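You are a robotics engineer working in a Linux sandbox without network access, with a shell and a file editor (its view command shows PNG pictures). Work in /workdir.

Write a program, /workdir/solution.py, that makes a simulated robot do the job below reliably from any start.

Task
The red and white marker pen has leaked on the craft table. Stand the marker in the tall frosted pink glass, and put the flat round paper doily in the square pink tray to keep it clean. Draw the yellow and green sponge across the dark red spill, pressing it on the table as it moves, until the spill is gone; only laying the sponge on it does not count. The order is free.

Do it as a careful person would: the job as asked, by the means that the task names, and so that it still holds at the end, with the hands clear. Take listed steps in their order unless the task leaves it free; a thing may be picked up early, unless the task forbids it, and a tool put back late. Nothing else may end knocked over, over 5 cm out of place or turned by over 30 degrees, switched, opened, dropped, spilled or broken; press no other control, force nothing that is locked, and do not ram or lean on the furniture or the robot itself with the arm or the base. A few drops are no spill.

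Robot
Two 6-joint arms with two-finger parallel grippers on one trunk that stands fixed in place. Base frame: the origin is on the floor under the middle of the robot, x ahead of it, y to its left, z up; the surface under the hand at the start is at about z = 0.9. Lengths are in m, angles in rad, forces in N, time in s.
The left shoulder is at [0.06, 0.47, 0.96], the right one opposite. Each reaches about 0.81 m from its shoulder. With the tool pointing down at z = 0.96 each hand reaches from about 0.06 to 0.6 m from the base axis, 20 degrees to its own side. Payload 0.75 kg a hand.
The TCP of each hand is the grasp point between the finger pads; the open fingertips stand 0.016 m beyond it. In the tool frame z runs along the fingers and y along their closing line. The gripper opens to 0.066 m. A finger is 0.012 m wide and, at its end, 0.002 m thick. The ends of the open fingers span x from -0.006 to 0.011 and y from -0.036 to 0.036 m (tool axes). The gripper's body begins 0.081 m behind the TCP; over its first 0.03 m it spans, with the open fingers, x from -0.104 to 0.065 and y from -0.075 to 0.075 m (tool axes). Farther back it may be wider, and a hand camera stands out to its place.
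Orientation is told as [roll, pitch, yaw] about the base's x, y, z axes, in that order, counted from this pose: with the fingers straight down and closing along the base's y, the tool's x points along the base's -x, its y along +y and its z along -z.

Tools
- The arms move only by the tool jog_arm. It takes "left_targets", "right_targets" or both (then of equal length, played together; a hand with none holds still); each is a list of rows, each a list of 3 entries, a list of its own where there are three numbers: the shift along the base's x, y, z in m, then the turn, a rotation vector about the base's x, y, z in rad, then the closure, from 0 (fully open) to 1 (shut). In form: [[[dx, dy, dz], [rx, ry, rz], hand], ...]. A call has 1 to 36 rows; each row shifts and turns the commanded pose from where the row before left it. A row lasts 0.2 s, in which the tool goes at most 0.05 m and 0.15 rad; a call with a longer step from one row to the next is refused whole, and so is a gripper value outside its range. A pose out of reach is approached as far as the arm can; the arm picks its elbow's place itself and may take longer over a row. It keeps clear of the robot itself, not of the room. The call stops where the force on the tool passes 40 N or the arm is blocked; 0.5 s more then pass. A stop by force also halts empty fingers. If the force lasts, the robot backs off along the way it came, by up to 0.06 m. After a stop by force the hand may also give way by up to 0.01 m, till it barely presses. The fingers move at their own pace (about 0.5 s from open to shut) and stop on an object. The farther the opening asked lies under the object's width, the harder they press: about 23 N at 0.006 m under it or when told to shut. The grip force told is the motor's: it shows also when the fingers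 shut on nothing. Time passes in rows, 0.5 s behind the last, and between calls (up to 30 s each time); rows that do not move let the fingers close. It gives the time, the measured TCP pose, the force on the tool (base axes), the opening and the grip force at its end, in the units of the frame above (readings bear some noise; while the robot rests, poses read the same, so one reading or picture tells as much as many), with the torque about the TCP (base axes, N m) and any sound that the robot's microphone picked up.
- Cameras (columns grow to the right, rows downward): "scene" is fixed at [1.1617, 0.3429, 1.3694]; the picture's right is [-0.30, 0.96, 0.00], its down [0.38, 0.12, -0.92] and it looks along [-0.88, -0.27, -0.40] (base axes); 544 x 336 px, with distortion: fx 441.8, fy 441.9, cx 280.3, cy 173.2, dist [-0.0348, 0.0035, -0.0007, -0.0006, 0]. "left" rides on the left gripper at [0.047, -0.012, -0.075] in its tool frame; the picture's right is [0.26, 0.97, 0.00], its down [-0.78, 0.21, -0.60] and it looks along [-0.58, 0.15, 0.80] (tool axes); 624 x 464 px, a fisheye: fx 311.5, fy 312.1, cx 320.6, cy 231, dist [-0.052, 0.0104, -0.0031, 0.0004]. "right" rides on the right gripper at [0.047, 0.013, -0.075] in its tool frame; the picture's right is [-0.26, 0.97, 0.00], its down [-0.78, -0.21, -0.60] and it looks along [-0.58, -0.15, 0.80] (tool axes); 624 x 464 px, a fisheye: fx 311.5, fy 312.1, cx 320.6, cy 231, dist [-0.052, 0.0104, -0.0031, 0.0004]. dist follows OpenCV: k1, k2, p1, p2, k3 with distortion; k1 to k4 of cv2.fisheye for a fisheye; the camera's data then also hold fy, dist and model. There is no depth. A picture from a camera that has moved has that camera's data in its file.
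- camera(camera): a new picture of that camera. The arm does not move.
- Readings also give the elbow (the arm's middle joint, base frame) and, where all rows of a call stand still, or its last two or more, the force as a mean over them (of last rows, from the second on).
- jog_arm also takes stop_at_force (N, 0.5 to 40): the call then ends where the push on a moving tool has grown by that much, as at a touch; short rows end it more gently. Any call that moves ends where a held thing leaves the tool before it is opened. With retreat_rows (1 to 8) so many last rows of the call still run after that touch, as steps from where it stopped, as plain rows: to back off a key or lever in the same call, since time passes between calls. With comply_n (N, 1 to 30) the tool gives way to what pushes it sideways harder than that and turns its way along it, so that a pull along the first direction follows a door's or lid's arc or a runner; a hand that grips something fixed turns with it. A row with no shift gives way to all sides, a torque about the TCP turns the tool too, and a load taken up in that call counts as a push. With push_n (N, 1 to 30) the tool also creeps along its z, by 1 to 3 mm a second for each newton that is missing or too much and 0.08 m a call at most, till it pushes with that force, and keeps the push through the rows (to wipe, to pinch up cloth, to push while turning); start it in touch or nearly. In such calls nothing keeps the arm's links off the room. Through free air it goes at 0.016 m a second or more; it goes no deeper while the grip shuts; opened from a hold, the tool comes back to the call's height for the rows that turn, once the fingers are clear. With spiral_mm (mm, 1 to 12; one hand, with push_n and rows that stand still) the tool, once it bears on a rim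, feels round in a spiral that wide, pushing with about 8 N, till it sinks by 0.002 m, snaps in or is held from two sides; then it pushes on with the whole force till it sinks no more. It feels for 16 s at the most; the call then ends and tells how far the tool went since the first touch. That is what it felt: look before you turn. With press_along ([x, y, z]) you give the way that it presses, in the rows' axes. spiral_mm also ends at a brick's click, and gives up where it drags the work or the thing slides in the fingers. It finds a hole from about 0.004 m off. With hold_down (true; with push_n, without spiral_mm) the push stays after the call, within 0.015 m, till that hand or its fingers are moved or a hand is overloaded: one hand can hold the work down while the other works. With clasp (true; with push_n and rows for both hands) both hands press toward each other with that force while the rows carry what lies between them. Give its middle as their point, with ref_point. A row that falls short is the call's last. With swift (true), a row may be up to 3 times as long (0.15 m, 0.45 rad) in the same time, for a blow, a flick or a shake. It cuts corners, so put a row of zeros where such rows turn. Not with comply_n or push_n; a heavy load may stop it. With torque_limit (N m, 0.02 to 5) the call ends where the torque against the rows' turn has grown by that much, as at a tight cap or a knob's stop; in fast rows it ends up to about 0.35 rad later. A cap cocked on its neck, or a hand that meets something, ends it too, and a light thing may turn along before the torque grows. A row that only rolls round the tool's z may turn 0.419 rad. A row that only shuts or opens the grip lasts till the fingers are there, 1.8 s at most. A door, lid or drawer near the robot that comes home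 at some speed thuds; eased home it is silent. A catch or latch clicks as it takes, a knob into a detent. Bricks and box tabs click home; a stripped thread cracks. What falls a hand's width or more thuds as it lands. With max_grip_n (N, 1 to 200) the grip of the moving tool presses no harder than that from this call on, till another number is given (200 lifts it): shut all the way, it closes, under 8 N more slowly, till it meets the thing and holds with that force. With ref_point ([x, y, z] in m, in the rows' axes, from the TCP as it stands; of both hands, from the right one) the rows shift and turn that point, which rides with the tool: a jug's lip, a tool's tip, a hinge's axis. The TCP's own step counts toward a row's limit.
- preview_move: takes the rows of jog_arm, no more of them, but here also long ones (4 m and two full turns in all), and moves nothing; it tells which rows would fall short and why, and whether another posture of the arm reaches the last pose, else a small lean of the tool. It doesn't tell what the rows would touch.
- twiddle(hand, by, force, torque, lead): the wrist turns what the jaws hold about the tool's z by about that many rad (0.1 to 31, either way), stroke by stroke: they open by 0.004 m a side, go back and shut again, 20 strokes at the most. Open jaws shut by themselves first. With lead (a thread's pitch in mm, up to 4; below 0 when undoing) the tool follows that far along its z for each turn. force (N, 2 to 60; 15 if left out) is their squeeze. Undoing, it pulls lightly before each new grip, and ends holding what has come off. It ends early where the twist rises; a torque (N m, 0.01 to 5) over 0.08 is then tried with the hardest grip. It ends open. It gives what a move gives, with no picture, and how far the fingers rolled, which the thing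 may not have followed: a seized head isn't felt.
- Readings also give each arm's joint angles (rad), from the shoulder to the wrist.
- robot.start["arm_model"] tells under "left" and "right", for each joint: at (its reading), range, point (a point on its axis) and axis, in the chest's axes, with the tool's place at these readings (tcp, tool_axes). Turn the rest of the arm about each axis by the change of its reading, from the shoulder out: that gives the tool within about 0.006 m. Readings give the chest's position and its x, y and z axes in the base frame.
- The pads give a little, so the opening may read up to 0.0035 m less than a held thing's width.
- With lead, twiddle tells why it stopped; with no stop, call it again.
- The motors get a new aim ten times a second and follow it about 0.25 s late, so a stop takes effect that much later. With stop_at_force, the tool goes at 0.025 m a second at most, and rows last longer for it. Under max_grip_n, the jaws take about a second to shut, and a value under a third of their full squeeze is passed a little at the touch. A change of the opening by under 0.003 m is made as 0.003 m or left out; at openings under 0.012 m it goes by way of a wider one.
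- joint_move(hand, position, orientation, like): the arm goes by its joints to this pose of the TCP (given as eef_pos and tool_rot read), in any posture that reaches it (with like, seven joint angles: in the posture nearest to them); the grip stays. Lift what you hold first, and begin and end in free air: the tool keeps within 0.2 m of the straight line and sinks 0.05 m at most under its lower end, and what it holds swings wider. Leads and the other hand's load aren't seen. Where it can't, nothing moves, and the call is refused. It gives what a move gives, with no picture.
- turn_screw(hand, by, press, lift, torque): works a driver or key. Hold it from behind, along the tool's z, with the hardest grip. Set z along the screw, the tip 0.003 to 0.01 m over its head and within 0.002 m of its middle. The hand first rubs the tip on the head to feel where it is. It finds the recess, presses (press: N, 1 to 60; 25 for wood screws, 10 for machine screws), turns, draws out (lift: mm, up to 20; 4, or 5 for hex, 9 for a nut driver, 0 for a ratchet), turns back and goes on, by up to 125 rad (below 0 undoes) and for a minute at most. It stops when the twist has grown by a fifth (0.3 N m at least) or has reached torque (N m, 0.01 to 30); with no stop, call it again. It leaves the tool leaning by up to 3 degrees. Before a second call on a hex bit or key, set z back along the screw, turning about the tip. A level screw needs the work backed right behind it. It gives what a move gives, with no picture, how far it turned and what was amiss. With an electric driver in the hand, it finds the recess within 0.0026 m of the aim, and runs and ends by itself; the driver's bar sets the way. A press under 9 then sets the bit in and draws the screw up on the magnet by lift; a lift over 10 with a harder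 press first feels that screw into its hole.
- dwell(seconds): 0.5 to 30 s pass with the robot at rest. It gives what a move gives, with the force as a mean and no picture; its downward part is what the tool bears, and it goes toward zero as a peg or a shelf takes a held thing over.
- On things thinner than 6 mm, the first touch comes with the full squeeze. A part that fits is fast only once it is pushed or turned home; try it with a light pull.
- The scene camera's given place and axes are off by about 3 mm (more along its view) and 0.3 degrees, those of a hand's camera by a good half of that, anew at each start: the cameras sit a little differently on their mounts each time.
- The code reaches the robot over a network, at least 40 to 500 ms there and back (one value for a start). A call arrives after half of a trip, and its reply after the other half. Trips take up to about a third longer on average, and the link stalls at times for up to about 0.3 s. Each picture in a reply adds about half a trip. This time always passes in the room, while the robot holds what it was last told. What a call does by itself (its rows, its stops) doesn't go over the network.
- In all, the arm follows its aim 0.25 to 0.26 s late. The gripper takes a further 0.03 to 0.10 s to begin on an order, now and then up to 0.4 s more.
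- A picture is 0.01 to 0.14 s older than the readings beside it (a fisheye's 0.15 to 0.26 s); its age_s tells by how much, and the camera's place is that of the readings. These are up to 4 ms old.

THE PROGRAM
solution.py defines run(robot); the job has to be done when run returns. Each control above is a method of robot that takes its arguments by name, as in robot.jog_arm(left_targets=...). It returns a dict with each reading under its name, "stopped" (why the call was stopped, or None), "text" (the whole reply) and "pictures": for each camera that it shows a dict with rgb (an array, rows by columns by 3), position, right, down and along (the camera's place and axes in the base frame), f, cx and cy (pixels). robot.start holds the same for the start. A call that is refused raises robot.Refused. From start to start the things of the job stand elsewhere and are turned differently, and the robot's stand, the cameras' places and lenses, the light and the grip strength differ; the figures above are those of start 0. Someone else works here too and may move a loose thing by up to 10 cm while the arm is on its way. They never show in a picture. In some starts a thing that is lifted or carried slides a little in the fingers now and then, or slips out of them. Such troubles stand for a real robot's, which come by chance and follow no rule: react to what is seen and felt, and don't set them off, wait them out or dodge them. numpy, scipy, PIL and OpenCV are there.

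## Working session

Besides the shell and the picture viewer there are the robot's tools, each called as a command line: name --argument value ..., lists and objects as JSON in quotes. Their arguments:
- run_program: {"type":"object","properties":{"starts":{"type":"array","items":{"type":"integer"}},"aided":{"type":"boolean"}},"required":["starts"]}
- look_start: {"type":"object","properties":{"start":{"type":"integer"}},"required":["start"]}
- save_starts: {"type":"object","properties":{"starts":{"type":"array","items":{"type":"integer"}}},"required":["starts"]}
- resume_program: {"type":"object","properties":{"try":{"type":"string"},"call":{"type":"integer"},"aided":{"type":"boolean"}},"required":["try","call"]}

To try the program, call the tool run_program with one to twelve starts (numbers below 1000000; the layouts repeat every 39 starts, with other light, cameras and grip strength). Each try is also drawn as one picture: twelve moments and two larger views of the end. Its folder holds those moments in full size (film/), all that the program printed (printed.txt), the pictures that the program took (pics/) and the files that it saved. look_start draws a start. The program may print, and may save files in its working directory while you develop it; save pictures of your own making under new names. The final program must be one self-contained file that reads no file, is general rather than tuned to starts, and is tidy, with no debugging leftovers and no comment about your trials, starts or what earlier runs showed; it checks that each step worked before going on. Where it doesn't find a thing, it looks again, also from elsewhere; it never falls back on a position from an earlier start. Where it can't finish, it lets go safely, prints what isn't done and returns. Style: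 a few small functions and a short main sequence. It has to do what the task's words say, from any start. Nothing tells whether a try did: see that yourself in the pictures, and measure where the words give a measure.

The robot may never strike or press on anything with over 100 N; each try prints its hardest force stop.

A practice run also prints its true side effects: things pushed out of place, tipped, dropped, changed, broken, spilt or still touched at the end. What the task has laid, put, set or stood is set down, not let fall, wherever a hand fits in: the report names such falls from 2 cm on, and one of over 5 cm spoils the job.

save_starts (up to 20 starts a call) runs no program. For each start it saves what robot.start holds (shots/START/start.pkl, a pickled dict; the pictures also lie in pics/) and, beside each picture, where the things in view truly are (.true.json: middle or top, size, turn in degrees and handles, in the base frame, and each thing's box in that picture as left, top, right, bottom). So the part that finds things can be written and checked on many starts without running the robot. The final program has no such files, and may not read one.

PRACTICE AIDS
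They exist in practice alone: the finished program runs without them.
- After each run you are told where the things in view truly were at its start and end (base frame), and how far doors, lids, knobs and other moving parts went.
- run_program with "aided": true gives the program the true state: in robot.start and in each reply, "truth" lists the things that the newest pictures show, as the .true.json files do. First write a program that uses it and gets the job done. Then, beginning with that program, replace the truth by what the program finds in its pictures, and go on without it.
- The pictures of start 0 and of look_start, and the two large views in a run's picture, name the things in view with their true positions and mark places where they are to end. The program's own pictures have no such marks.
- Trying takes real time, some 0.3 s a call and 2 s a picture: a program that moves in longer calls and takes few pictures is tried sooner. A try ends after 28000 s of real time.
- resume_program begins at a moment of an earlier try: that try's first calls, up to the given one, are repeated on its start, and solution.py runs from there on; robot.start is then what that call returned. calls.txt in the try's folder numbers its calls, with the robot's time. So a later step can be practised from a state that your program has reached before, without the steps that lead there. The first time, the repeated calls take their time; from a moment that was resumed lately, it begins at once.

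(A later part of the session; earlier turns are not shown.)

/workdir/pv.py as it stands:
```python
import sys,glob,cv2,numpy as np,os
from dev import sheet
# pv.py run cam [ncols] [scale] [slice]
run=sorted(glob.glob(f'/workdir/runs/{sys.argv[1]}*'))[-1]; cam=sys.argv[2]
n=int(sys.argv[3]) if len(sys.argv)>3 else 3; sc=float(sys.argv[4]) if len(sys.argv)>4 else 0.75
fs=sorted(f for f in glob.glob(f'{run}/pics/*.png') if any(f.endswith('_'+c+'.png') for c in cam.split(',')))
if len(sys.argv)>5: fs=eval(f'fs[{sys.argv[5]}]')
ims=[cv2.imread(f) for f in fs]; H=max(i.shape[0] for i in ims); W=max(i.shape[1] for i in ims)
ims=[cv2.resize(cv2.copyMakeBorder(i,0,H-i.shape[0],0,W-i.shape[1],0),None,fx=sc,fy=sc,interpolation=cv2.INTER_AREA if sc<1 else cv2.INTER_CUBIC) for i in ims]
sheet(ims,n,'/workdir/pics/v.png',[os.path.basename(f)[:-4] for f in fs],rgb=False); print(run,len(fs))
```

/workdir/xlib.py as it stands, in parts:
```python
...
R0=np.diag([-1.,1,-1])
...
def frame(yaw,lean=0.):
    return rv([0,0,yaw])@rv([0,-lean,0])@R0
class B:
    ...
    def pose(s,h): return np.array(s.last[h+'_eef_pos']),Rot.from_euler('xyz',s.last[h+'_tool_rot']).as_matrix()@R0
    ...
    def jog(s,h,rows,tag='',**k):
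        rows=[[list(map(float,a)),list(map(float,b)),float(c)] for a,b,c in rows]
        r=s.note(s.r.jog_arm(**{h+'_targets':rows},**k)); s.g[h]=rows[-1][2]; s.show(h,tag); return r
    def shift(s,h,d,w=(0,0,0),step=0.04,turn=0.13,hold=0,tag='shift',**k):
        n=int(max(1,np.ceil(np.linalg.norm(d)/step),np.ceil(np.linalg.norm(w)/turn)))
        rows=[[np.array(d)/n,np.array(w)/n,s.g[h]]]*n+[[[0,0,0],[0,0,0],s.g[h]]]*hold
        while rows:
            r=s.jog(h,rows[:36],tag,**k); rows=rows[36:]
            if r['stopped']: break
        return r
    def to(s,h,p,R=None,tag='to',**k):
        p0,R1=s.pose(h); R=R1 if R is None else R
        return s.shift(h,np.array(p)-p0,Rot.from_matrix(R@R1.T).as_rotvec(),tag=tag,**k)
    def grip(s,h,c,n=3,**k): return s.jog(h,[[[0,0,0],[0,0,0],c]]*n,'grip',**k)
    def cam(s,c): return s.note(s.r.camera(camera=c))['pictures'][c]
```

run_program --starts '[21,31,20]' --aided true

```text
start 21: the program ran to its end; ended at 13 s after 16 calls; force stops 0; side effects: none; picture: runs/008_start21/film.png
truly, at the start (base frame, m): marker pen middle [0.302, -0.25, 0.909], turned 151.0 degrees; pink tumbler top [0.418, -0.267, 0.909], turned 66.0 degrees; flat paper doily middle [0.38, 0.1, 0.9], its own corners [[0.428, 0.17, 0.9], [0.31, 0.148, 0.9], [0.332, 0.03, 0.9], [0.45, 0.051, 0.9]], 100% lying open; doily tray middle [0.355, 0.183, 0.911], turned 15.0 degrees; sponge middle [0.271, -0.085, 0.916]; frosted glass middle [0.418, -0.267, 0.958], turned 66.0 degrees; hanging ribbon middle [0.582, -0.407, 0.921], its own corners [[0.481, -0.342, 0.9], [0.504, -0.312, 0.9], [0.532, -0.447, 0.9], [0.496, -0.438, 0.9]], 54% lying open
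truly, at the end (base frame, m): marker pen middle [0.302, -0.25, 0.909], turned 151.0 degrees; pink tumbler top [0.418, -0.267, 0.909], turned 66.0 degrees; flat paper doily middle [0.401, 0.039, 0.9], its own corners [[0.449, 0.109, 0.9], [0.331, 0.087, 0.9], [0.353, -0.031, 0.9], [0.471, -0.009, 0.9]], 100% lying open; doily tray middle [0.376, 0.122, 0.911], turned 15.0 degrees; sponge middle [0.271, -0.085, 0.916]; frosted glass middle [0.418, -0.267, 0.958], turned 66.0 degrees; pinched doily middle [0.712, 0.141, 0.917], its own corners [[0.684, 0.17, 0.951], [0.755, 0.172, 0.906], [0.765, 0.161, 0.913], [0.672, 0.171, 0.942]], 31% lying open; hanging ribbon middle [0.582, -0.407, 0.921], its own corners [[0.481, -0.342, 0.9], [0.504, -0.312, 0.9], [0.532, -0.447, 0.9], [0.496, -0.438, 0.9]], 54% lying open
to         t=1.8 [0.3046, -0.3994, 1.1481] [0.002, 0.012, 0.004] F [11.8, 3.8, 6.2] w 0.066 0.0 
   doily [0.38, 0.1, 0.9] 0.9 1.0 tray [0.355, 0.183, 0.911] 15.0
clear -0.013357680290444318 [ 0.2588 -0.9659  0.    ]
to         t=3.9 [0.3867, 0.0627, 1.0238] [-0.017, -0.105, -0.89] F [-2.0, 1.7, 3.6] w 0.0 25.8 
to         t=5.1 [0.3895, 0.0612, 0.9424] [-0.012, -0.1, -0.892] F [1.4, -1.3, 5.0] w 0.0 26.1 
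to         t=6.2 [0.3901, 0.0613, 0.9308] [0.004, -0.096, -0.893] F [1.3, -1.7, 5.3] w 0.0 26.0 
to         t=8.1 [0.393, 0.0577, 0.9182] [0.005, -0.12, -0.894] F [6.4, -8.6, 20.1] w 0.0 26.1 
shift      t=9.2 [0.4008, 0.041, 0.9185] [0.003, -0.124, -0.89] F [-10.6, 16.6, 10.1] w 0.0 25.6 
   doily [0.389, 0.081, 0.9] 0.9 1.0 tray [0.363, 0.164, 0.911] 16.0
shift      t=10.5 [0.4066, 0.0204, 0.9187] [0.005, -0.124, -0.89] F [-12.0, 18.5, 9.7] w 0.0 25.7 
   doily [0.395, 0.06, 0.9] 0.9 1.0 tray [0.369, 0.143, 0.911] 15.0
shift      t=11.7 [0.4122, -0.0011, 0.9187] [0.003, -0.121, -0.89] F [-13.6, 21.9, 8.2] w 0.0 26.2 
   doily [0.401, 0.039, 0.9] 0.9 1.0 tray [0.375, 0.122, 0.911] 15.0
shift      t=13.2 [0.4089, -0.0016, 0.9725] [0.003, -0.094, -0.89] F [-4.0, 6.4, 1.7] w 0.0 25.6 
   doily [0.401, 0.039, 0.9] 0.9 1.0 tray [0.376, 0.122, 0.911] 15.0

start 31: the program ran to its end; ended at 12 s after 15 calls; force stops 0; side effects: none; picture: runs/008_start31/film.png
truly, at the start (base frame, m): marker pen middle [0.461, -0.366, 0.909], turned 79.0 degrees; pink tumbler top [0.316, -0.433, 0.909], turned 166.0 degrees; flat paper doily middle [0.43, 0.049, 0.9], its own corners [[0.48, 0.118, 0.9], [0.361, 0.098, 0.9], [0.381, -0.02, 0.9], [0.499, 0.0, 0.9]], 100% lying open; doily tray middle [0.43, 0.144, 0.911], turned -12.0 degrees; sponge middle [0.336, -0.12, 0.916]; frosted glass middle [0.316, -0.433, 0.958], turned 166.0 degrees; hanging ribbon middle [0.632, -0.457, 0.921], its own corners [[0.53, -0.392, 0.9], [0.554, -0.362, 0.9], [0.582, -0.497, 0.9], [0.545, -0.488, 0.9]], 54% lying open
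truly, at the end (base frame, m): marker pen middle [0.461, -0.366, 0.909], turned 79.0 degrees; pink tumbler top [0.316, -0.433, 0.909], turned 166.0 degrees; flat paper doily middle [0.422, -0.014, 0.9], its own corners [[0.473, 0.054, 0.9], [0.354, 0.037, 0.9], [0.371, -0.082, 0.9], [0.49, -0.064, 0.9]], 100% lying open; doily tray middle [0.424, 0.081, 0.911], turned -13.0 degrees; sponge middle [0.336, -0.12, 0.916]; frosted glass middle [0.316, -0.433, 0.958], turned 166.0 degrees; pinched doily middle [0.762, 0.091, 0.917], its own corners [[0.734, 0.119, 0.951], [0.805, 0.122, 0.906], [0.815, 0.111, 0.913], [0.722, 0.121, 0.942]], 31% lying open; hanging ribbon middle [0.632, -0.457, 0.921], its own corners [[0.53, -0.392, 0.9], [0.554, -0.362, 0.9], [0.582, -0.497, 0.9], [0.545, -0.488, 0.9]], 54% lying open
   doily [0.43, 0.049, 0.9] 0.9 1.0 tray [0.43, 0.144, 0.911] -12.0
clear -0.007075977930288482 [-0.2079 -0.9781  0.    ]
to         t=2.2 [0.4162, 0.0148, 1.0164] [-0.017, -0.335, -0.904] F [6.1, -8.3, 6.3] w 0.0 25.3 
to         t=3.2 [0.4181, 0.014, 0.9448] [-0.004, -0.36, -0.911] F [5.5, -4.9, 4.9] w 0.0 25.3 
to         t=4.3 [0.4184, 0.0122, 0.9322] [-0.003, -0.36, -0.904] F [3.4, -2.7, 7.1] w 0.0 25.7 
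to         t=6.3 [0.4196, 0.0097, 0.918] [0.009, -0.375, -0.913] F [2.0, -0.9, 12.5] w 0.0 25.8 
shift      t=7.5 [0.4187, -0.0058, 0.9181] [0.012, -0.372, -0.913] F [-11.2, 19.1, 6.7] w 0.0 26.0 
   doily [0.431, 0.031, 0.9] 0.9 1.0 tray [0.429, 0.126, 0.911] -11.0
shift      t=8.7 [0.4154, -0.0289, 0.9182] [0.012, -0.373, -0.913] F [-11.5, 21.1, 7.2] w 0.0 26.1 
   doily [0.428, 0.008, 0.9] 0.9 1.0 tray [0.427, 0.103, 0.911] -12.0
shift      t=10.0 [0.4111, -0.0501, 0.9181] [0.012, -0.372, -0.913] F [-11.6, 22.9, 6.0] w 0.0 25.8 
   doily [0.424, -0.013, 0.9] 0.9 1.0 tray [0.424, 0.082, 0.911] -12.0
shift      t=12.0 [0.405, -0.0534, 0.9991] [0.007, -0.339, -0.909] F [-5.8, 10.4, -0.6] w 0.0 25.7 
   doily [0.422, -0.014, 0.9] 0.9 1.0 tray [0.424, 0.081, 0.911] -13.0

start 20: the program ran to its end; ended at 21 s after 15 calls; force stops 0; side effects: none; picture: runs/008_start20/film.png
truly, at the start (base frame, m): marker pen middle [0.347, -0.327, 0.909], turned -160.0 degrees; pink tumbler top [0.349, -0.431, 0.909], turned -85.0 degrees; flat paper doily middle [0.38, -0.001, 0.9], its own corners [[0.429, 0.069, 0.9], [0.31, 0.048, 0.9], [0.331, -0.07, 0.9], [0.449, -0.049, 0.9]], 100% lying open; doily tray middle [0.372, 0.114, 0.911], turned 53.0 degrees; sponge middle [0.275, -0.206, 0.916]; frosted glass middle [0.349, -0.431, 0.958], turned -85.0 degrees; hanging ribbon middle [0.582, -0.507, 0.921], its own corners [[0.481, -0.442, 0.9], [0.504, -0.412, 0.9], [0.532, -0.547, 0.9], [0.496, -0.538, 0.9]], 54% lying open
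truly, at the end (base frame, m): marker pen middle [0.347, -0.327, 0.909], turned -160.0 degrees; pink tumbler top [0.349, -0.431, 0.909], turned -85.0 degrees; flat paper doily middle [0.351, -0.053, 0.9], its own corners [[0.405, 0.013, 0.9], [0.286, 0.001, 0.9], [0.297, -0.118, 0.9], [0.416, -0.107, 0.9]], 100% lying open; doily tray middle [0.353, 0.063, 0.911], turned 47.0 degrees; sponge middle [0.275, -0.206, 0.916]; frosted glass middle [0.349, -0.431, 0.958], turned -85.0 degrees; hanging ribbon middle [0.582, -0.507, 0.921], its own corners [[0.481, -0.442, 0.9], [0.504, -0.412, 0.9], [0.532, -0.547, 0.9], [0.496, -0.538, 0.9]], 54% lying open; pinched doily middle [0.712, 0.041, 0.917], its own corners [[0.684, 0.07, 0.951], [0.755, 0.072, 0.906], [0.765, 0.061, 0.913], [0.672, 0.071, 0.942]], 31% lying open
   doily [0.38, -0.001, 0.9] 0.9 1.0 tray [0.372, 0.114, 0.911] 53.0
clear -0.01297143652977771 [-0.6018 -0.7986  0.    ]
to         t=4.3 [0.3512, -0.0266, 1.0078] [0.0, -0.338, -1.035] F [-12.5, 22.4, -7.6] w 0.0 18.8 
to         t=5.7 [0.3517, -0.0298, 0.9457] [0.002, -0.361, -1.047] F [2.2, -3.9, 5.6] w 0.0 18.4 
to         t=7.3 [0.3512, -0.0316, 0.9293] [0.002, -0.357, -1.047] F [3.0, -2.9, 7.4] w 0.0 18.8 
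to         t=10.1 [0.3527, -0.0339, 0.9181] [-0.009, -0.368, -1.04] F [6.1, -13.3, 16.2] w 0.0 18.4 
shift      t=11.7 [0.3462, -0.0437, 0.9186] [-0.002, -0.368, -1.031] F [-6.9, 19.9, 4.6] w 0.0 18.2 
   doily [0.376, -0.013, 0.9] 0.9 1.0 tray [0.369, 0.102, 0.911] 52.0
shift      t=13.9 [0.3344, -0.062, 0.9186] [-0.002, -0.37, -1.031] F [-6.3, 21.1, 5.8] w 0.0 18.5 
   doily [0.365, -0.033, 0.9] 0.9 1.0 tray [0.362, 0.082, 0.911] 50.0
shift      t=16.2 [0.322, -0.0811, 0.9187] [-0.002, -0.368, -1.031] F [-5.7, 21.3, 5.1] w 0.0 18.5 
   doily [0.353, -0.053, 0.9] 0.9 1.0 tray [0.354, 0.063, 0.911] 47.0
shift      t=19.2 [0.3153, -0.082, 1.0025] [-0.001, -0.337, -1.035] F [-13.5, 30.9, -9.9] w 0.0 18.0 
   doily [0.351, -0.053, 0.9] 0.9 1.0 tray [0.353, 0.063, 0.911] 47.0
```

```bash
cd /workdir; cat >> xlib.py <<'E'
SIDE={'left':1,'right':-1}
L1,L2,L3,BEND=0.3058,0.3,0.2,0.196
def joints(h,p,R):
    w=p-L3*R[:,2]-[0.06,0.47*SIDE[h],0.96]; r=np.hypot(*w[:2])
    c=(r*r+w[2]**2-L1**2-L2**2)/(2*L1*L2); g=np.arccos(np.clip(c,-1,1))
    a=np.arctan2(w[1],w[0]); t=np.arctan2(r,w[2])-np.arctan2(L2*np.sin(g),L1+L2*np.cos(g))
    F=Rot.from_euler('ZY',[a,t+g]).as_matrix()
    return np.r_[a,t-BEND,g+BEND,Rot.from_matrix(F.T@R).as_euler('ZYZ')],np.linalg.norm(w)
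def attitude(q): return (Rot.from_euler('ZY',[q[0],q[1]+q[2]])*Rot.from_euler('ZYZ',q[3:])).as_matrix()
def ok(h,p,R):
    q,d=joints(h,p,R); return min((0.595-d)*10,3.05-q[2],2.15-q[4],q[4]-0.15,2.9-abs(q[5]),2.9-abs(q[3]),1.2-q[1])
def swing(b,h,p,R,hold=0,speed=1.,**k):
    p0,R1=b.pose(h); q0,q1=joints(h,p0,R1)[0],joints(h,p,R)[0]
    fine=[attitude(q0+(q1-q0)*s) for s in np.linspace(0,1,11)]
    ang=max(Rot.from_matrix(B@A.T).magnitude() for A,B in zip(fine,fine[1:]))*10
    n=int(max(1,np.ceil(max(np.linalg.norm(p-p0)/0.04,ang/0.13)/speed)))
    Rs=[attitude(q0+(q1-q0)*s) for s in np.linspace(0,1,n+1)]
    rows=[[(p-p0)/n,Rot.from_matrix(B@A.T).as_rotvec(),b.g[h]] for A,B in zip(Rs,Rs[1:])]+[[[0,0,0],[0,0,0],b.g[h]]]*hold
    while rows:
        r=b.jog(h,rows[:36],'swing',**k); rows=rows[36:]
        if r['stopped']: break
def unit(a): return np.array([np.cos(a),np.sin(a),0])
UP=np.array([0,0,1.])
E
cat > x1.py <<'E'
def run(robot):
    b=B(robot); h='right'
    if b.pose('left')[0][1]<0.3: b.to('left',[0.3,0.4,1.15])
    m=b.th['marker pen']; g=np.array(b.th['frosted glass']['centre']); c=np.array(m['centre']); yaw=np.radians(m['yaw'])
    rad=np.arctan2(c[1]+0.47,c[0]-0.06)
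    if np.cos(yaw-rad)<0: yaw+=np.pi
    u=unit(yaw); al=0.65; R=frame(yaw,al); p=c-u*0.05+[0,0,0.009]
    print('ok',ok(h,p,R),joints(h,p,R))
    b.g[h]=0.2
    swing(b,h,p+UP*0.12,R,hold=2); b.cam(h)
    b.to(h,p+UP*0.04,R,hold=2); b.cam(h)
    b.to(h,p,R,step=0.01,hold=2); b.cam(h); b.cam('scene')
    b.grip(h,1,4); b.cam(h); print(b.th['marker pen'])
    b.shift(h,UP*0.2,step=0.03,hold=2); b.cam(h); b.cam('scene'); print(b.th['marker pen'])
    hd=np.arctan2(g[1]+0.47,g[0]-0.06)
    top=np.array([g[0],g[1],1.015])
    for d in (0,0.4,0.8,1.2,1.6): print(d,[round(ok(h,top+UP*z,frame(hd+d,np.pi/2-al)),2) for z in (0.16,0.02)],[round(ok(h,top+UP*z,frame(hd-d,np.pi/2-al)),2) for z in (0.16,0.02)])
    hd=max(hd+np.array([0,0.4,-0.4,0.8,-0.8,1.2,-1.2]),key=lambda a:min(min(ok(h,top+UP*z,frame(a,np.pi/2-al)) for z in (0.16,0.02)),0.3)-0.01*abs(a-hd))
    R=frame(hd,np.pi/2-al)
    swing(b,h,top+UP*0.16-unit(hd)*0.08,R,hold=2); b.cam(h)
    b.to(h,top+UP*0.15,R,hold=2); b.to(h,top+UP*0.15,R,hold=2); b.cam(h); b.cam('scene'); print(b.th['marker pen'])
    for z in (0.10,0.06,0.025):
        b.to(h,top+UP*z,R,step=0.01,hold=2); b.cam(h); b.cam('scene'); print(b.th['marker pen'],b.th['frosted glass']['centre'])
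    b.grip(h,0.5); b.cam(h); b.shift(h,-R[:,2]*0.04+UP*0.02,step=0.02); b.shift(h,UP*0.08,hold=2); b.cam(h); b.cam('scene'); print(b.th['marker pen'])
E
cat xlib.py x1.py > solution.py; python3 -c "
from xlib import *
print(joints('left',np.array([0.1944, 0.1353, 0.9096]),Rot.from_euler('xyz',[1.219, 0.009, -1.771]).as_matrix()@R0))"
```

```text
(array([-1.7361,  0.2824,  2.2915,  1.4016,  1.2593, -0.9613]), np.float64(0.30265723159481656))
```

run_program --starts '[0,22]' --aided true

```text
start 0: the program ran to its end; ended at 37 s after 33 calls; force stops 0; side effects: none; picture: runs/009_start0/film.png
truly, at the start (base frame, m): marker pen middle [0.539, -0.223, 0.909], turned -1.0 degrees; pink tumbler top [0.32, -0.364, 0.909], turned -69.0 degrees; flat paper doily middle [0.43, 0.049, 0.9], its own corners [[0.479, 0.118, 0.9], [0.36, 0.098, 0.9], [0.38, -0.02, 0.9], [0.499, 0.0, 0.9]], 100% lying open; doily tray middle [0.484, 0.179, 0.911], turned 76.0 degrees; sponge middle [0.337, -0.153, 0.916]; frosted glass middle [0.32, -0.364, 0.958], turned -69.0 degrees; hanging ribbon middle [0.632, -0.457, 0.921], its own corners [[0.531, -0.392, 0.9], [0.554, -0.362, 0.9], [0.582, -0.497, 0.9], [0.546, -0.488, 0.9]], 54% lying open
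truly, at the end (base frame, m): marker pen middle [0.37, -0.35, 0.966], turned 28.0 degrees; pink tumbler top [0.32, -0.364, 0.909], turned -69.0 degrees; flat paper doily middle [0.43, 0.049, 0.9], its own corners [[0.479, 0.118, 0.9], [0.36, 0.098, 0.9], [0.38, -0.02, 0.9], [0.499, 0.0, 0.9]], 100% lying open; doily tray middle [0.484, 0.179, 0.911], turned 76.0 degrees; sponge middle [0.337, -0.153, 0.916]; frosted glass middle [0.32, -0.364, 0.958], turned -69.0 degrees; hanging ribbon middle [0.632, -0.457, 0.921], its own corners [[0.531, -0.392, 0.9], [0.554, -0.362, 0.9], [0.582, -0.497, 0.9], [0.546, -0.488, 0.9]], 54% lying open
, -0.663, -0.016] F [1.8, 5.0, 10.7] w 0.0158 23.3 
{'name': 'marker pen', 'centre': [0.54, -0.227, 0.909], 'size': [0.135, 0.02, 0.018], 'yaw': 0.0, 'tilt': 0, 'foot_top_z': [0.9, 0.918]}
shift      t=13.0 [0.4939, -0.22, 1.0977] [-0.028, -0.621, 0.0] F [-3.3, -3.1, -10.1] w 0.0157 23.4 
{'name': 'marker pen', 'centre': [0.539, -0.229, 1.083], 'size': [0.135, 0.02, 0.018], 'yaw': -2.0, 'tilt': 3, 'foot_top_z': [1.071, 1.095]}
0 [np.float64(0.77), np.float64(0.31)] [np.float64(0.77), np.float64(0.31)]
0.4 [np.float64(0.98), np.float64(0.55)] [np.float64(0.98), np.float64(0.55)]
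0.8 [np.float64(0.63), np.float64(0.69)] [np.float64(0.63), np.float64(0.69)]
1.2 [np.float64(0.34), np.float64(0.64)] [np.float64(0.34), np.float64(0.64)]
1.6 [np.float64(0.09), np.float64(0.41)] [np.float64(0.09), np.float64(0.41)]
swing      t=16.7 [0.2439, -0.3941, 1.1968] [0.043, -0.948, 0.361] F [6.0, -1.2, 8.3] w 0.0157 22.4 
to         t=19.0 [0.3169, -0.3675, 1.1647] [0.0, -0.927, 0.386] F [-0.9, -3.4, 5.3] w 0.0157 22.9 
to         t=20.4 [0.3198, -0.3651, 1.1599] [-0.002, -0.911, 0.387] F [-4.8, -5.6, -4.8] w 0.0157 23.1 
{'name': 'marker pen', 'centre': [0.365, -0.354, 1.142], 'size': [0.135, 0.02, 0.018], 'yaw': 22.0, 'tilt': 5, 'foot_top_z': [1.127, 1.156]}
to         t=23.5 [0.3234, -0.3607, 1.1149] [0.005, -0.915, 0.382] F [7.3, 2.6, 8.0] w 0.0157 23.1 
{'name': 'marker pen', 'centre': [0.368, -0.349, 1.096], 'size': [0.135, 0.02, 0.018], 'yaw': 23.0, 'tilt': 5, 'foot_top_z': [1.081, 1.111]} [0.32, -0.364, 0.958]
to         t=26.6 [0.3195, -0.3641, 1.0748] [0.009, -0.918, 0.382] F [7.4, 5.7, 7.3] w 0.0157 22.9 
{'name': 'marker pen', 'centre': [0.364, -0.35, 1.055], 'size': [0.135, 0.02, 0.018], 'yaw': 23.0, 'tilt': 5, 'foot_top_z': [1.041, 1.07]} [0.32, -0.364, 0.958]
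to         t=29.6 [0.3183, -0.3654, 1.0451] [-0.014, -0.941, 0.397] F [-1.3, -2.3, 8.5] w 0.0157 22.9 
{'name': 'marker pen', 'centre': [0.363, -0.351, 1.027], 'size': [0.135, 0.02, 0.018], 'yaw': 24.0, 'tilt': 7, 'foot_top_z': [1.011, 1.044]} [0.319, -0.365, 0.958]
grip       t=32.1 [0.3183, -0.3654, 1.0447] [-0.014, -0.941, 0.399] F [0.9, -0.7, 4.2] w 0.0326 0.2 
shift      t=34.0 [0.2905, -0.3773, 1.0796] [-0.014, -0.916, 0.398] F [4.5, 0.7, -8.9] w 0.0326 0.1 
shift      t=35.6 [0.2878, -0.3779, 1.166] [-0.011, -0.934, 0.396] F [-5.6, 0.7, -12.0] w 0.0326 0.0 
{'name': 'marker pen', 'centre': [0.37, -0.35, 0.966], 'size': [0.135, 0.02, 0.018], 'yaw': 28.0, 'tilt': 71, 'foot_top_z': [0.899, 1.033]}

start 22: the program ran to its end; ended at 38 s after 34 calls; force stops 1, the hardest at 40 N; side effects: none; picture: runs/009_start22/film.png
truly, at the start (base frame, m): marker pen middle [0.5, -0.227, 0.909], turned 42.0 degrees; pink tumbler top [0.39, -0.337, 0.909], turned -123.0 degrees; flat paper doily middle [0.43, 0.05, 0.9], its own corners [[0.479, 0.119, 0.9], [0.36, 0.099, 0.9], [0.381, -0.02, 0.9], [0.5, 0.001, 0.9]], 100% lying open; doily tray middle [0.395, 0.335, 0.911], turned -8.0 degrees; sponge middle [0.303, -0.229, 0.916]; frosted glass middle [0.39, -0.337, 0.958], turned -123.0 degrees
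truly, at the end (base frame, m): marker pen middle [0.411, -0.243, 0.909], turned 45.0 degrees; pink tumbler top [0.389, -0.337, 0.909], turned -122.0 degrees; flat paper doily middle [0.43, 0.05, 0.9], its own corners [[0.479, 0.119, 0.9], [0.36, 0.099, 0.9], [0.381, -0.02, 0.9], [0.5, 0.001, 0.9]], 100% lying open; doily tray middle [0.395, 0.335, 0.911], turned -8.0 degrees; sponge middle [0.303, -0.229, 0.916]; frosted glass middle [0.389, -0.337, 0.958], turned -122.0 degrees; hanging ribbon middle [0.632, -0.457, 0.921], its own corners [[0.53, -0.392, 0.9], [0.554, -0.362, 0.9], [0.582, -0.497, 0.9], [0.545, -0.488, 0.9]], 54% lying open
.4757, -0.2613, 0.9656] [-0.087, -0.74, 0.806] F [-1.3, 0.4, 0.5] w 0.0 25.4 
{'name': 'marker pen', 'centre': [0.411, -0.243, 0.909], 'size': [0.135, 0.02, 0.018], 'yaw': 45.0, 'tilt': 0, 'foot_top_z': [0.9, 0.918]}
shift      t=15.4 [0.4803, -0.2591, 1.1544] [-0.077, -0.724, 0.798] F [-4.8, -1.3, -11.0] w 0.0 26.3 
{'name': 'marker pen', 'centre': [0.411, -0.243, 0.909], 'size': [0.135, 0.02, 0.018], 'yaw': 45.0, 'tilt': 0, 'foot_top_z': [0.9, 0.918]}
0 [np.float64(0.66), np.float64(0.17)] [np.float64(0.66), np.float64(0.17)]
0.4 [np.float64(0.87), np.float64(0.52)] [np.float64(0.87), np.float64(0.52)]
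0.8 [np.float64(0.78), np.float64(0.88)] [np.float64(0.78), np.float64(0.88)]
1.2 [np.float64(0.44), np.float64(0.72)] [np.float64(0.44), np.float64(0.72)]
1.6 [np.float64(0.13), np.float64(0.43)] [np.float64(0.13), np.float64(0.43)]
swing      t=18.5 [0.3334, -0.3954, 1.1881] [-0.002, -0.941, 0.773] F [9.0, 0.5, 6.4] w 0.0 25.8 
to         t=20.6 [0.3841, -0.3386, 1.1639] [-0.002, -0.922, 0.791] F [-9.8, -4.8, -8.4] w 0.0 25.8 
to         t=21.9 [0.3906, -0.3366, 1.1662] [-0.005, -0.923, 0.792] F [-10.4, -2.9, -9.0] w 0.0 25.4 
{'name': 'marker pen', 'centre': [0.411, -0.243, 0.909], 'size': [0.135, 0.02, 0.018], 'yaw': 45.0, 'tilt': 0, 'foot_top_z': [0.9, 0.918]}
to         t=24.9 [0.3927, -0.3368, 1.1203] [-0.007, -0.923, 0.787] F [2.4, -0.6, 8.0] w 0.0 26.2 
{'name': 'marker pen', 'centre': [0.411, -0.243, 0.909], 'size': [0.135, 0.02, 0.018], 'yaw': 45.0, 'tilt': 0, 'foot_top_z': [0.9, 0.918]} [0.389, -0.337, 0.958]
to         t=27.8 [0.3895, -0.3354, 1.0757] [-0.004, -0.929, 0.78] F [0.1, -3.1, 6.6] w 0.0 26.1 
{'name': 'marker pen', 'centre': [0.411, -0.243, 0.909], 'size': [0.135, 0.02, 0.018], 'yaw': 45.0, 'tilt': 0, 'foot_top_z': [0.9, 0.918]} [0.389, -0.337, 0.958]
to         t=30.5 [0.388, -0.3358, 1.0402] [0.0, -0.923, 0.789] F [1.6, -0.2, 7.7] w 0.0 25.9 
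{'name': 'marker pen', 'centre': [0.411, -0.243, 0.909], 'size': [0.135, 0.02, 0.018], 'yaw': 45.0, 'tilt': 0, 'foot_top_z': [0.9, 0.918]} [0.389, -0.337, 0.958]
grip       t=33.6 [0.3883, -0.3343, 1.0413] [0.0, -0.934, 0.794] F [1.5, 1.9, 3.4] w 0.0331 0.0 
shift      t=35.3 [0.3667, -0.3589, 1.07] [0.039, -0.899, 0.759] F [1.6, 2.1, -9.8] w 0.0331 0.0 
shift      t=36.9 [0.3685, -0.3594, 1.1538] [0.031, -0.904, 0.763] F [-1.9, 1.7, -10.2] w 0.0331 0.1 
{'name': 'marker pen', 'centre': [0.411, -0.243, 0.909], 'size': [0.135, 0.02, 0.018], 'yaw': 45.0, 'tilt': 0, 'foot_top_z': [0.9, 0.918]}
```

```bash
cd /workdir; head -8 runs/009_start0/printed.txt | cut -c1-160; head -9 runs/009_start22/printed.txt | cut -c1-200; python3 pv.py 009_start0 right 3 0.9 1:7
```

```text
ok 0.4808487676834342 (array([ 0.6818,  0.2784,  1.8346, -0.7214,  0.6308,  1.2075]), np.float64(0.4136294920275105))
swing      t=2.3 [0.487, -0.2221, 1.0429] [0.009, -0.654, -0.014] F [1.9, 1.5, 8.0] w 0.053 0.1 
to         t=4.6 [0.4887, -0.2233, 0.9588] [-0.003, -0.653, -0.019] F [2.4, 2.4, 6.3] w 0.053 0.1 
to         t=7.2 [0.4905, -0.2212, 0.9209] [0.002, -0.66, -0.019] F [-0.5, 2.5, 12.3] w 0.0525 0.0 
grip       t=9.9 [0.4907, -0.2201, 0.9196] [0.007, -0.663, -0.016] F [1.8, 5.0, 10.7] w 0.0158 23.3 
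{'name': 'marker pen', 'centre': [0.54, -0.227, 0.909], 'size': [0.135, 0.02, 0.018], 'yaw': 0.0, 'tilt': 0, 'foot_top_z': [0.9, 0.918]}
shift      t=13.0 [0.4939, -0.22, 1.0977] [-0.028, -0.621, 0.0] F [-3.3, -3.1, -10.1] w 0.0157 23.4 
{'name': 'marker pen', 'centre': [0.539, -0.229, 1.083], 'size': [0.135, 0.02, 0.018], 'yaw': -2.0, 'tilt': 3, 'foot_top_z': [1.071, 1.095]}
to         t=2.5 [0.3049, 0.3991, 1.1552] [-0.003, 0.011, -0.002] F [11.9, -3.7, 6.9] w 0.0661 0.0 
ok 0.23771898153225549 (array([ 0.3898,  0.1157,  2.0732,  0.5688,  0.3877, -0.8116]), np.float64(0.3580067239558978))
swing      t=5.4 [0.4618, -0.2602, 1.041] [0.017, -0.647, 0.731] F [4.2, 3.0, 6.3] w 0.0528 0.1 
to         t=7.5 [0.4639, -0.2613, 0.9611] [-0.003, -0.665, 0.738] F [3.6, 1.5, 8.6] w 0.0528 0.1 
to         t=9.8 [0.4759, -0.2615, 0.9654] [-0.094, -0.74, 0.812] F [-1.6, -1.1, -0.3] w 0.0528 0.1 stopped in row 6 (right hand): the force on the tool passed its limit at 40 N (the readings are from
grip       t=12.5 [0.4757, -0.2613, 0.9656] [-0.087, -0.74, 0.806] F [-1.3, 0.4, 0.5] w 0.0 25.4 
{'name': 'marker pen', 'centre': [0.411, -0.243, 0.909], 'size': [0.135, 0.02, 0.018], 'yaw': 45.0, 'tilt': 0, 'foot_top_z': [0.9, 0.918]}
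shift      t=15.4 [0.4803, -0.2591, 1.1544] [-0.077, -0.724, 0.798] F [-4.8, -1.3, -11.0] w 0.0 26.3 
{'name': 'marker pen', 'centre': [0.411, -0.243, 0.909], 'size': [0.135, 0.02, 0.018], 'yaw': 45.0, 'tilt': 0, 'foot_top_z': [0.9, 0.918]}
/workdir/runs/009_start0 6
```

View /workdir/pics/v.png

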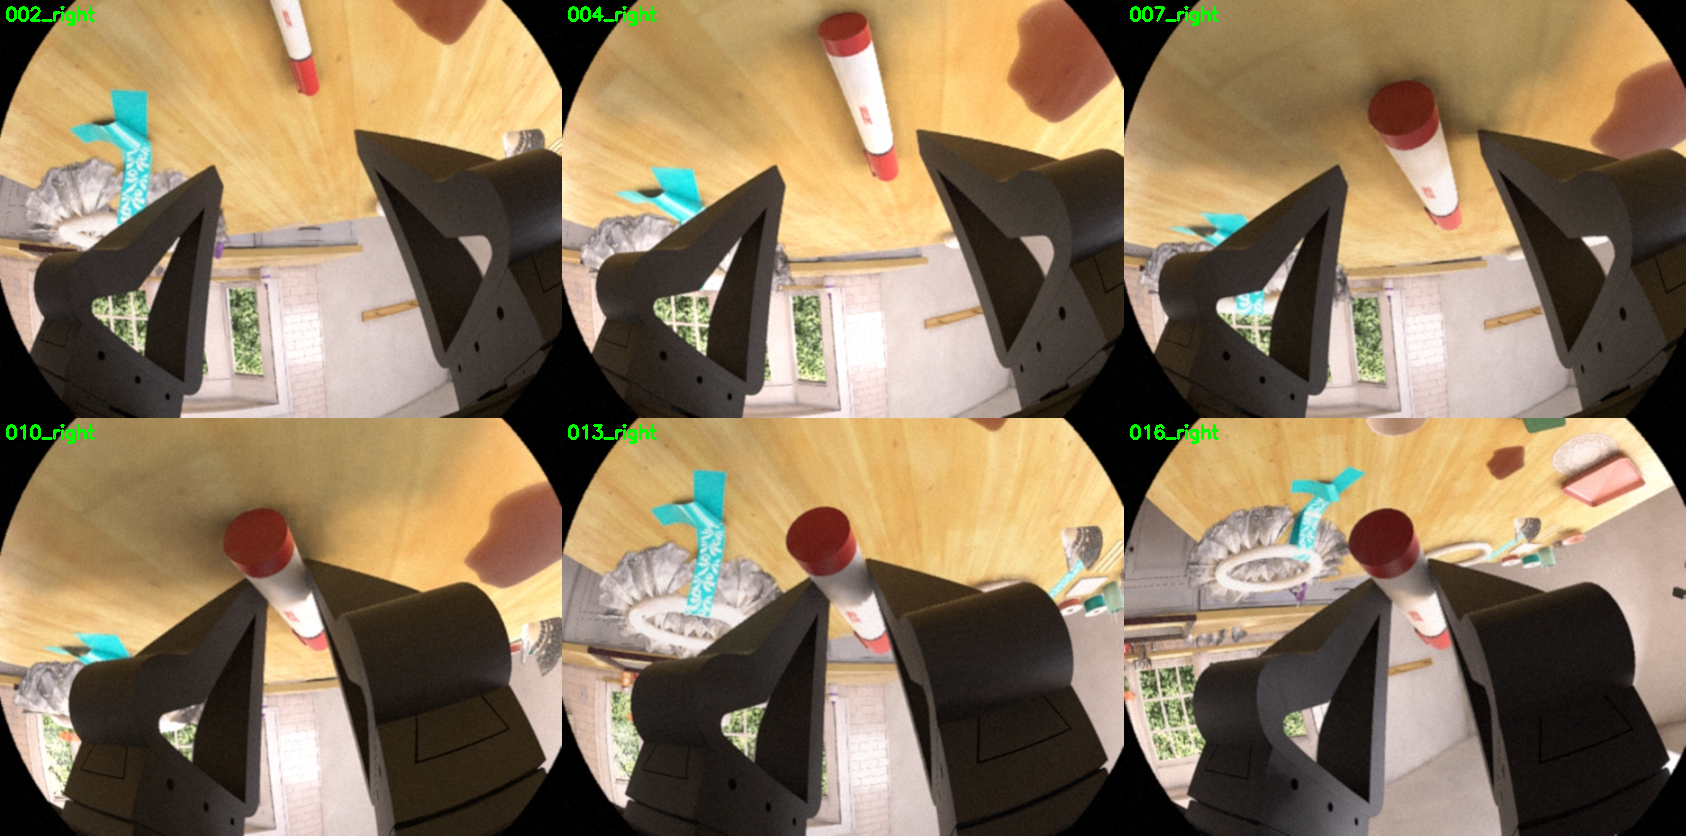

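```bash
cd /workdir; cat > x1.py <<'E'
def pen(b):
    h='right'
    m=b.th['marker pen']; g=np.array(b.th['frosted glass']['centre']); c=np.array(m['centre']); yaw=np.radians(m['yaw'])
    rad=np.arctan2(c[1]+0.47,c[0]-0.06)
    if np.cos(yaw-rad)<0: yaw+=np.pi
    u=unit(yaw); al=0.35; R=frame(yaw,al); p=c-u*0.055+[0,0,0.010]
    b.g[h]=0.2
    swing(b,h,p+UP*0.12,R,hold=2); b.cam(h)
    b.to(h,p+UP*0.04,R,hold=2); b.cam(h)
    b.to(h,p,R,step=0.01,hold=2)
    b.grip(h,1,4); b.cam(h); print(b.th['marker pen'])
    b.shift(h,UP*0.25,step=0.03,hold=2); b.cam(h); print(b.th['marker pen'])
    hd=np.arctan2(g[1]+0.47,g[0]-0.06)
    top=np.array([g[0],g[1],1.015]); A=hd+np.arange(-3,3.1,0.3)
    sc=[min(ok(h,top+UP*z,frame(a,al-np.pi/2)) for z in (0.16,0.02)) for a in A]; print(np.round(sc,2))
    hd=A[np.argmax(sc)]; R=frame(hd,al-np.pi/2); print(joints(h,top,R))
    swing(b,h,top+UP*0.16+unit(hd)*0.06,R,hold=2); b.cam(h)
    b.to(h,top+UP*0.15,R,hold=2); b.to(h,top+UP*0.15,R,hold=2); b.cam(h); b.cam('scene'); print(b.th['marker pen'])
    for z in (0.10,0.06,0.025):
        b.to(h,top+UP*z,R,step=0.01,hold=2); b.cam(h); print(b.th['marker pen'],b.th['frosted glass']['centre'])
    b.cam('scene')
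    b.grip(h,0.5); b.shift(h,-R[:,2]*0.04+UP*0.02,step=0.02); b.shift(h,UP*0.08,hold=2); b.cam(h); b.cam('scene'); print(b.th['marker pen'])
def wipe(b):
    h='right'; s=b.th['sponge']; c=np.array(s['centre']); k=np.array(s['corners'])
    e=max([k[1]-k[0],k[2]-k[1]],key=lambda v:np.hypot(*v[:2])); yaw=np.arctan2(e[1],e[0])
    rad=np.arctan2(c[1]+0.47,c[0]-0.06)
    if np.cos(yaw-rad)<0: yaw+=np.pi
    R=frame(yaw,0.3); b.g[h]=0
    swing(b,h,c+UP*0.2,R); b.to(h,c+UP*0.1,R,hold=2); b.cam(h); b.to(h,c+UP*0.045,R,hold=2); b.to(h,c+UP*0.045,R,hold=2); b.cam(h)
    b.to(h,c+UP*0.012,R,step=0.01,hold=2); b.cam(h); b.grip(h,0.3,4); b.cam(h); b.grip(h,0.45,4); b.cam(h); print(b.th['sponge'])
    b.shift(h,UP*0.06,step=0.02,hold=2); b.cam(h); b.cam('scene'); print(b.th['sponge'])
    sp=np.array(b.th['flat paper doily']['centre'])+[0.085,-0.16,0.016]
    rad=np.arctan2(sp[1]+0.47,sp[0]-0.06); R=frame(rad,0.3); t=unit(rad+np.pi/2)
    swing(b,h,sp+t*0.08+UP*0.06,R,hold=2); b.cam(h)
    b.to(h,sp+t*0.08+UP*0.02,R); 
    for i in range(4): b.shift(h,-UP*0.005,hold=1)
    for i in range(4):
        b.shift(h,-t*0.16*(-1)**i,step=0.016,hold=1); b.cam('scene'); b.cam(h); print(b.th['sponge'])
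    b.shift(h,UP*0.08,step=0.02,hold=2); b.cam('scene'); b.cam(h)
def run(robot):
    b=B(robot)
    if b.pose('left')[0][1]<0.3: b.to('left',[0.3,0.4,1.15])
    pen(b); wipe(b)
E
cat xlib.py x1.py > solution.py
```

```text
(no output)
```

run_program --starts '[0]' --aided true

```text
start 0: the program ran to its end; ended at 85 s after 64 calls; force stops 0; side effects: none; picture: runs/010_start0/film.png
truly, at the start (base frame, m): marker pen middle [0.539, -0.223, 0.909], turned -1.0 degrees; pink tumbler top [0.32, -0.364, 0.909], turned -69.0 degrees; flat paper doily middle [0.43, 0.049, 0.9], its own corners [[0.479, 0.118, 0.9], [0.36, 0.098, 0.9], [0.38, -0.02, 0.9], [0.499, 0.0, 0.9]], 100% lying open; doily tray middle [0.484, 0.179, 0.911], turned 76.0 degrees; sponge middle [0.337, -0.153, 0.916]; frosted glass middle [0.32, -0.364, 0.958], turned -69.0 degrees; hanging ribbon middle [0.632, -0.457, 0.921], its own corners [[0.531, -0.392, 0.9], [0.554, -0.362, 0.9], [0.582, -0.497, 0.9], [0.546, -0.488, 0.9]], 54% lying open
truly, at the end (base frame, m): marker pen middle [0.429, -0.342, 0.908], turned -154.0 degrees; pink tumbler top [0.32, -0.364, 0.909], turned -69.0 degrees; flat paper doily middle [0.43, 0.049, 0.9], its own corners [[0.479, 0.118, 0.9], [0.36, 0.098, 0.9], [0.38, -0.02, 0.9], [0.499, 0.0, 0.9]], 100% lying open; doily tray middle [0.484, 0.179, 0.911], turned 76.0 degrees; sponge middle [0.346, -0.163, 0.916]; pinched doily middle [0.762, 0.091, 0.917], its own corners [[0.734, 0.12, 0.951], [0.805, 0.122, 0.906], [0.815, 0.111, 0.913], [0.722, 0.121, 0.942]], 31% lying open; frosted glass middle [0.32, -0.364, 0.958], turned -69.0 degrees; hanging ribbon middle [0.632, -0.457, 0.921], its own corners [[0.531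, -0.392, 0.9], [0.554, -0.362, 0.9], [0.582, -0.497, 0.9], [0.546, -0.488, 0.9]], 54% lying open
.728] F [-2.2, 0.2, 3.4] w 0.0374 3.3 stopped in row 2 (right hand): the held thing left the tool; the commanded pose is now the measured one
{'name': 'sponge', 'centre': [0.338, -0.153, 0.916], 'corners': [[0.324, -0.206, 0.908], [0.392, -0.146, 0.905], [0.35, -0.1, 0.904], [0.284, -0.159, 0.907]], 'top_z': 0.936}
shift      t=56.3 [0.3378, -0.1494, 0.9846] [0.004, -0.295, 0.728] F [-0.1, -1.6, -1.3] w 0.036 0.0 stopped in row 5 (right hand): the held thing left the tool; the commanded pose is now the measured one
{'name': 'sponge', 'centre': [0.346, -0.163, 0.916], 'corners': [[0.332, -0.216, 0.903], [0.4, -0.156, 0.929], [0.36, -0.111, 0.903], [0.293, -0.171, 0.903]], 'top_z': 0.932}
swing      t=59.4 [0.4624, -0.0487, 0.9735] [0.002, -0.298, 0.668] F [-18.5, -18.5, -6.1] w 0.036 0.1 
to         t=60.9 [0.4672, -0.0469, 0.9423] [0.003, -0.311, 0.668] F [3.1, 4.2, 5.7] w 0.036 0.0 
shift      t=62.1 [0.4681, -0.0465, 0.9373] [0.005, -0.312, 0.667] F [3.5, 4.5, 5.8] w 0.036 0.1 
shift      t=63.4 [0.4678, -0.0471, 0.9321] [0.003, -0.311, 0.667] F [3.7, 5.2, 6.5] w 0.036 0.0 
shift      t=64.6 [0.468, -0.0467, 0.9275] [0.005, -0.312, 0.667] F [3.7, 3.6, 6.8] w 0.036 0.1 
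shift      t=65.9 [0.4682, -0.0465, 0.9257] [0.006, -0.316, 0.667] F [7.5, 9.6, 15.2] w 0.0357 0.1 
shift      t=68.9 [0.558, -0.1617, 0.9253] [0.019, -0.319, 0.675] F [-22.8, -7.0, 0.2] w 0.037 2.4 
{'name': 'sponge', 'centre': [0.346, -0.163, 0.916], 'corners': [[0.332, -0.216, 0.903], [0.4, -0.156, 0.929], [0.36, -0.111, 0.903], [0.293, -0.171, 0.903]], 'top_z': 0.932}
shift      t=72.8 [0.4787, -0.0593, 0.9259] [-0.014, -0.319, 0.658] F [-11.8, -20.1, 2.0] w 0.0347 0.0 
{'name': 'sponge', 'centre': [0.346, -0.163, 0.916], 'corners': [[0.332, -0.216, 0.903], [0.4, -0.156, 0.929], [0.36, -0.111, 0.903], [0.293, -0.171, 0.903]], 'top_z': 0.932}
shift      t=76.7 [0.5596, -0.1605, 0.9253] [0.019, -0.318, 0.677] F [-25.2, -8.6, 2.9] w 0.037 2.4 
{'name': 'sponge', 'centre': [0.346, -0.163, 0.916], 'corners': [[0.332, -0.216, 0.903], [0.4, -0.156, 0.929], [0.36, -0.111, 0.903], [0.293, -0.171, 0.903]], 'top_z': 0.932}
shift      t=80.7 [0.4787, -0.0584, 0.926] [-0.014, -0.32, 0.66] F [-11.9, -21.4, 1.3] w 0.0347 0.0 
{'name': 'sponge', 'centre': [0.346, -0.163, 0.916], 'corners': [[0.332, -0.216, 0.903], [0.4, -0.156, 0.929], [0.36, -0.111, 0.903], [0.293, -0.171, 0.903]], 'top_z': 0.932}
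shift      t=83.6 [0.4693, -0.0488, 0.9981] [-0.002, -0.304, 0.662] F [-19.1, -22.2, -8.6] w 0.036 0.1
```

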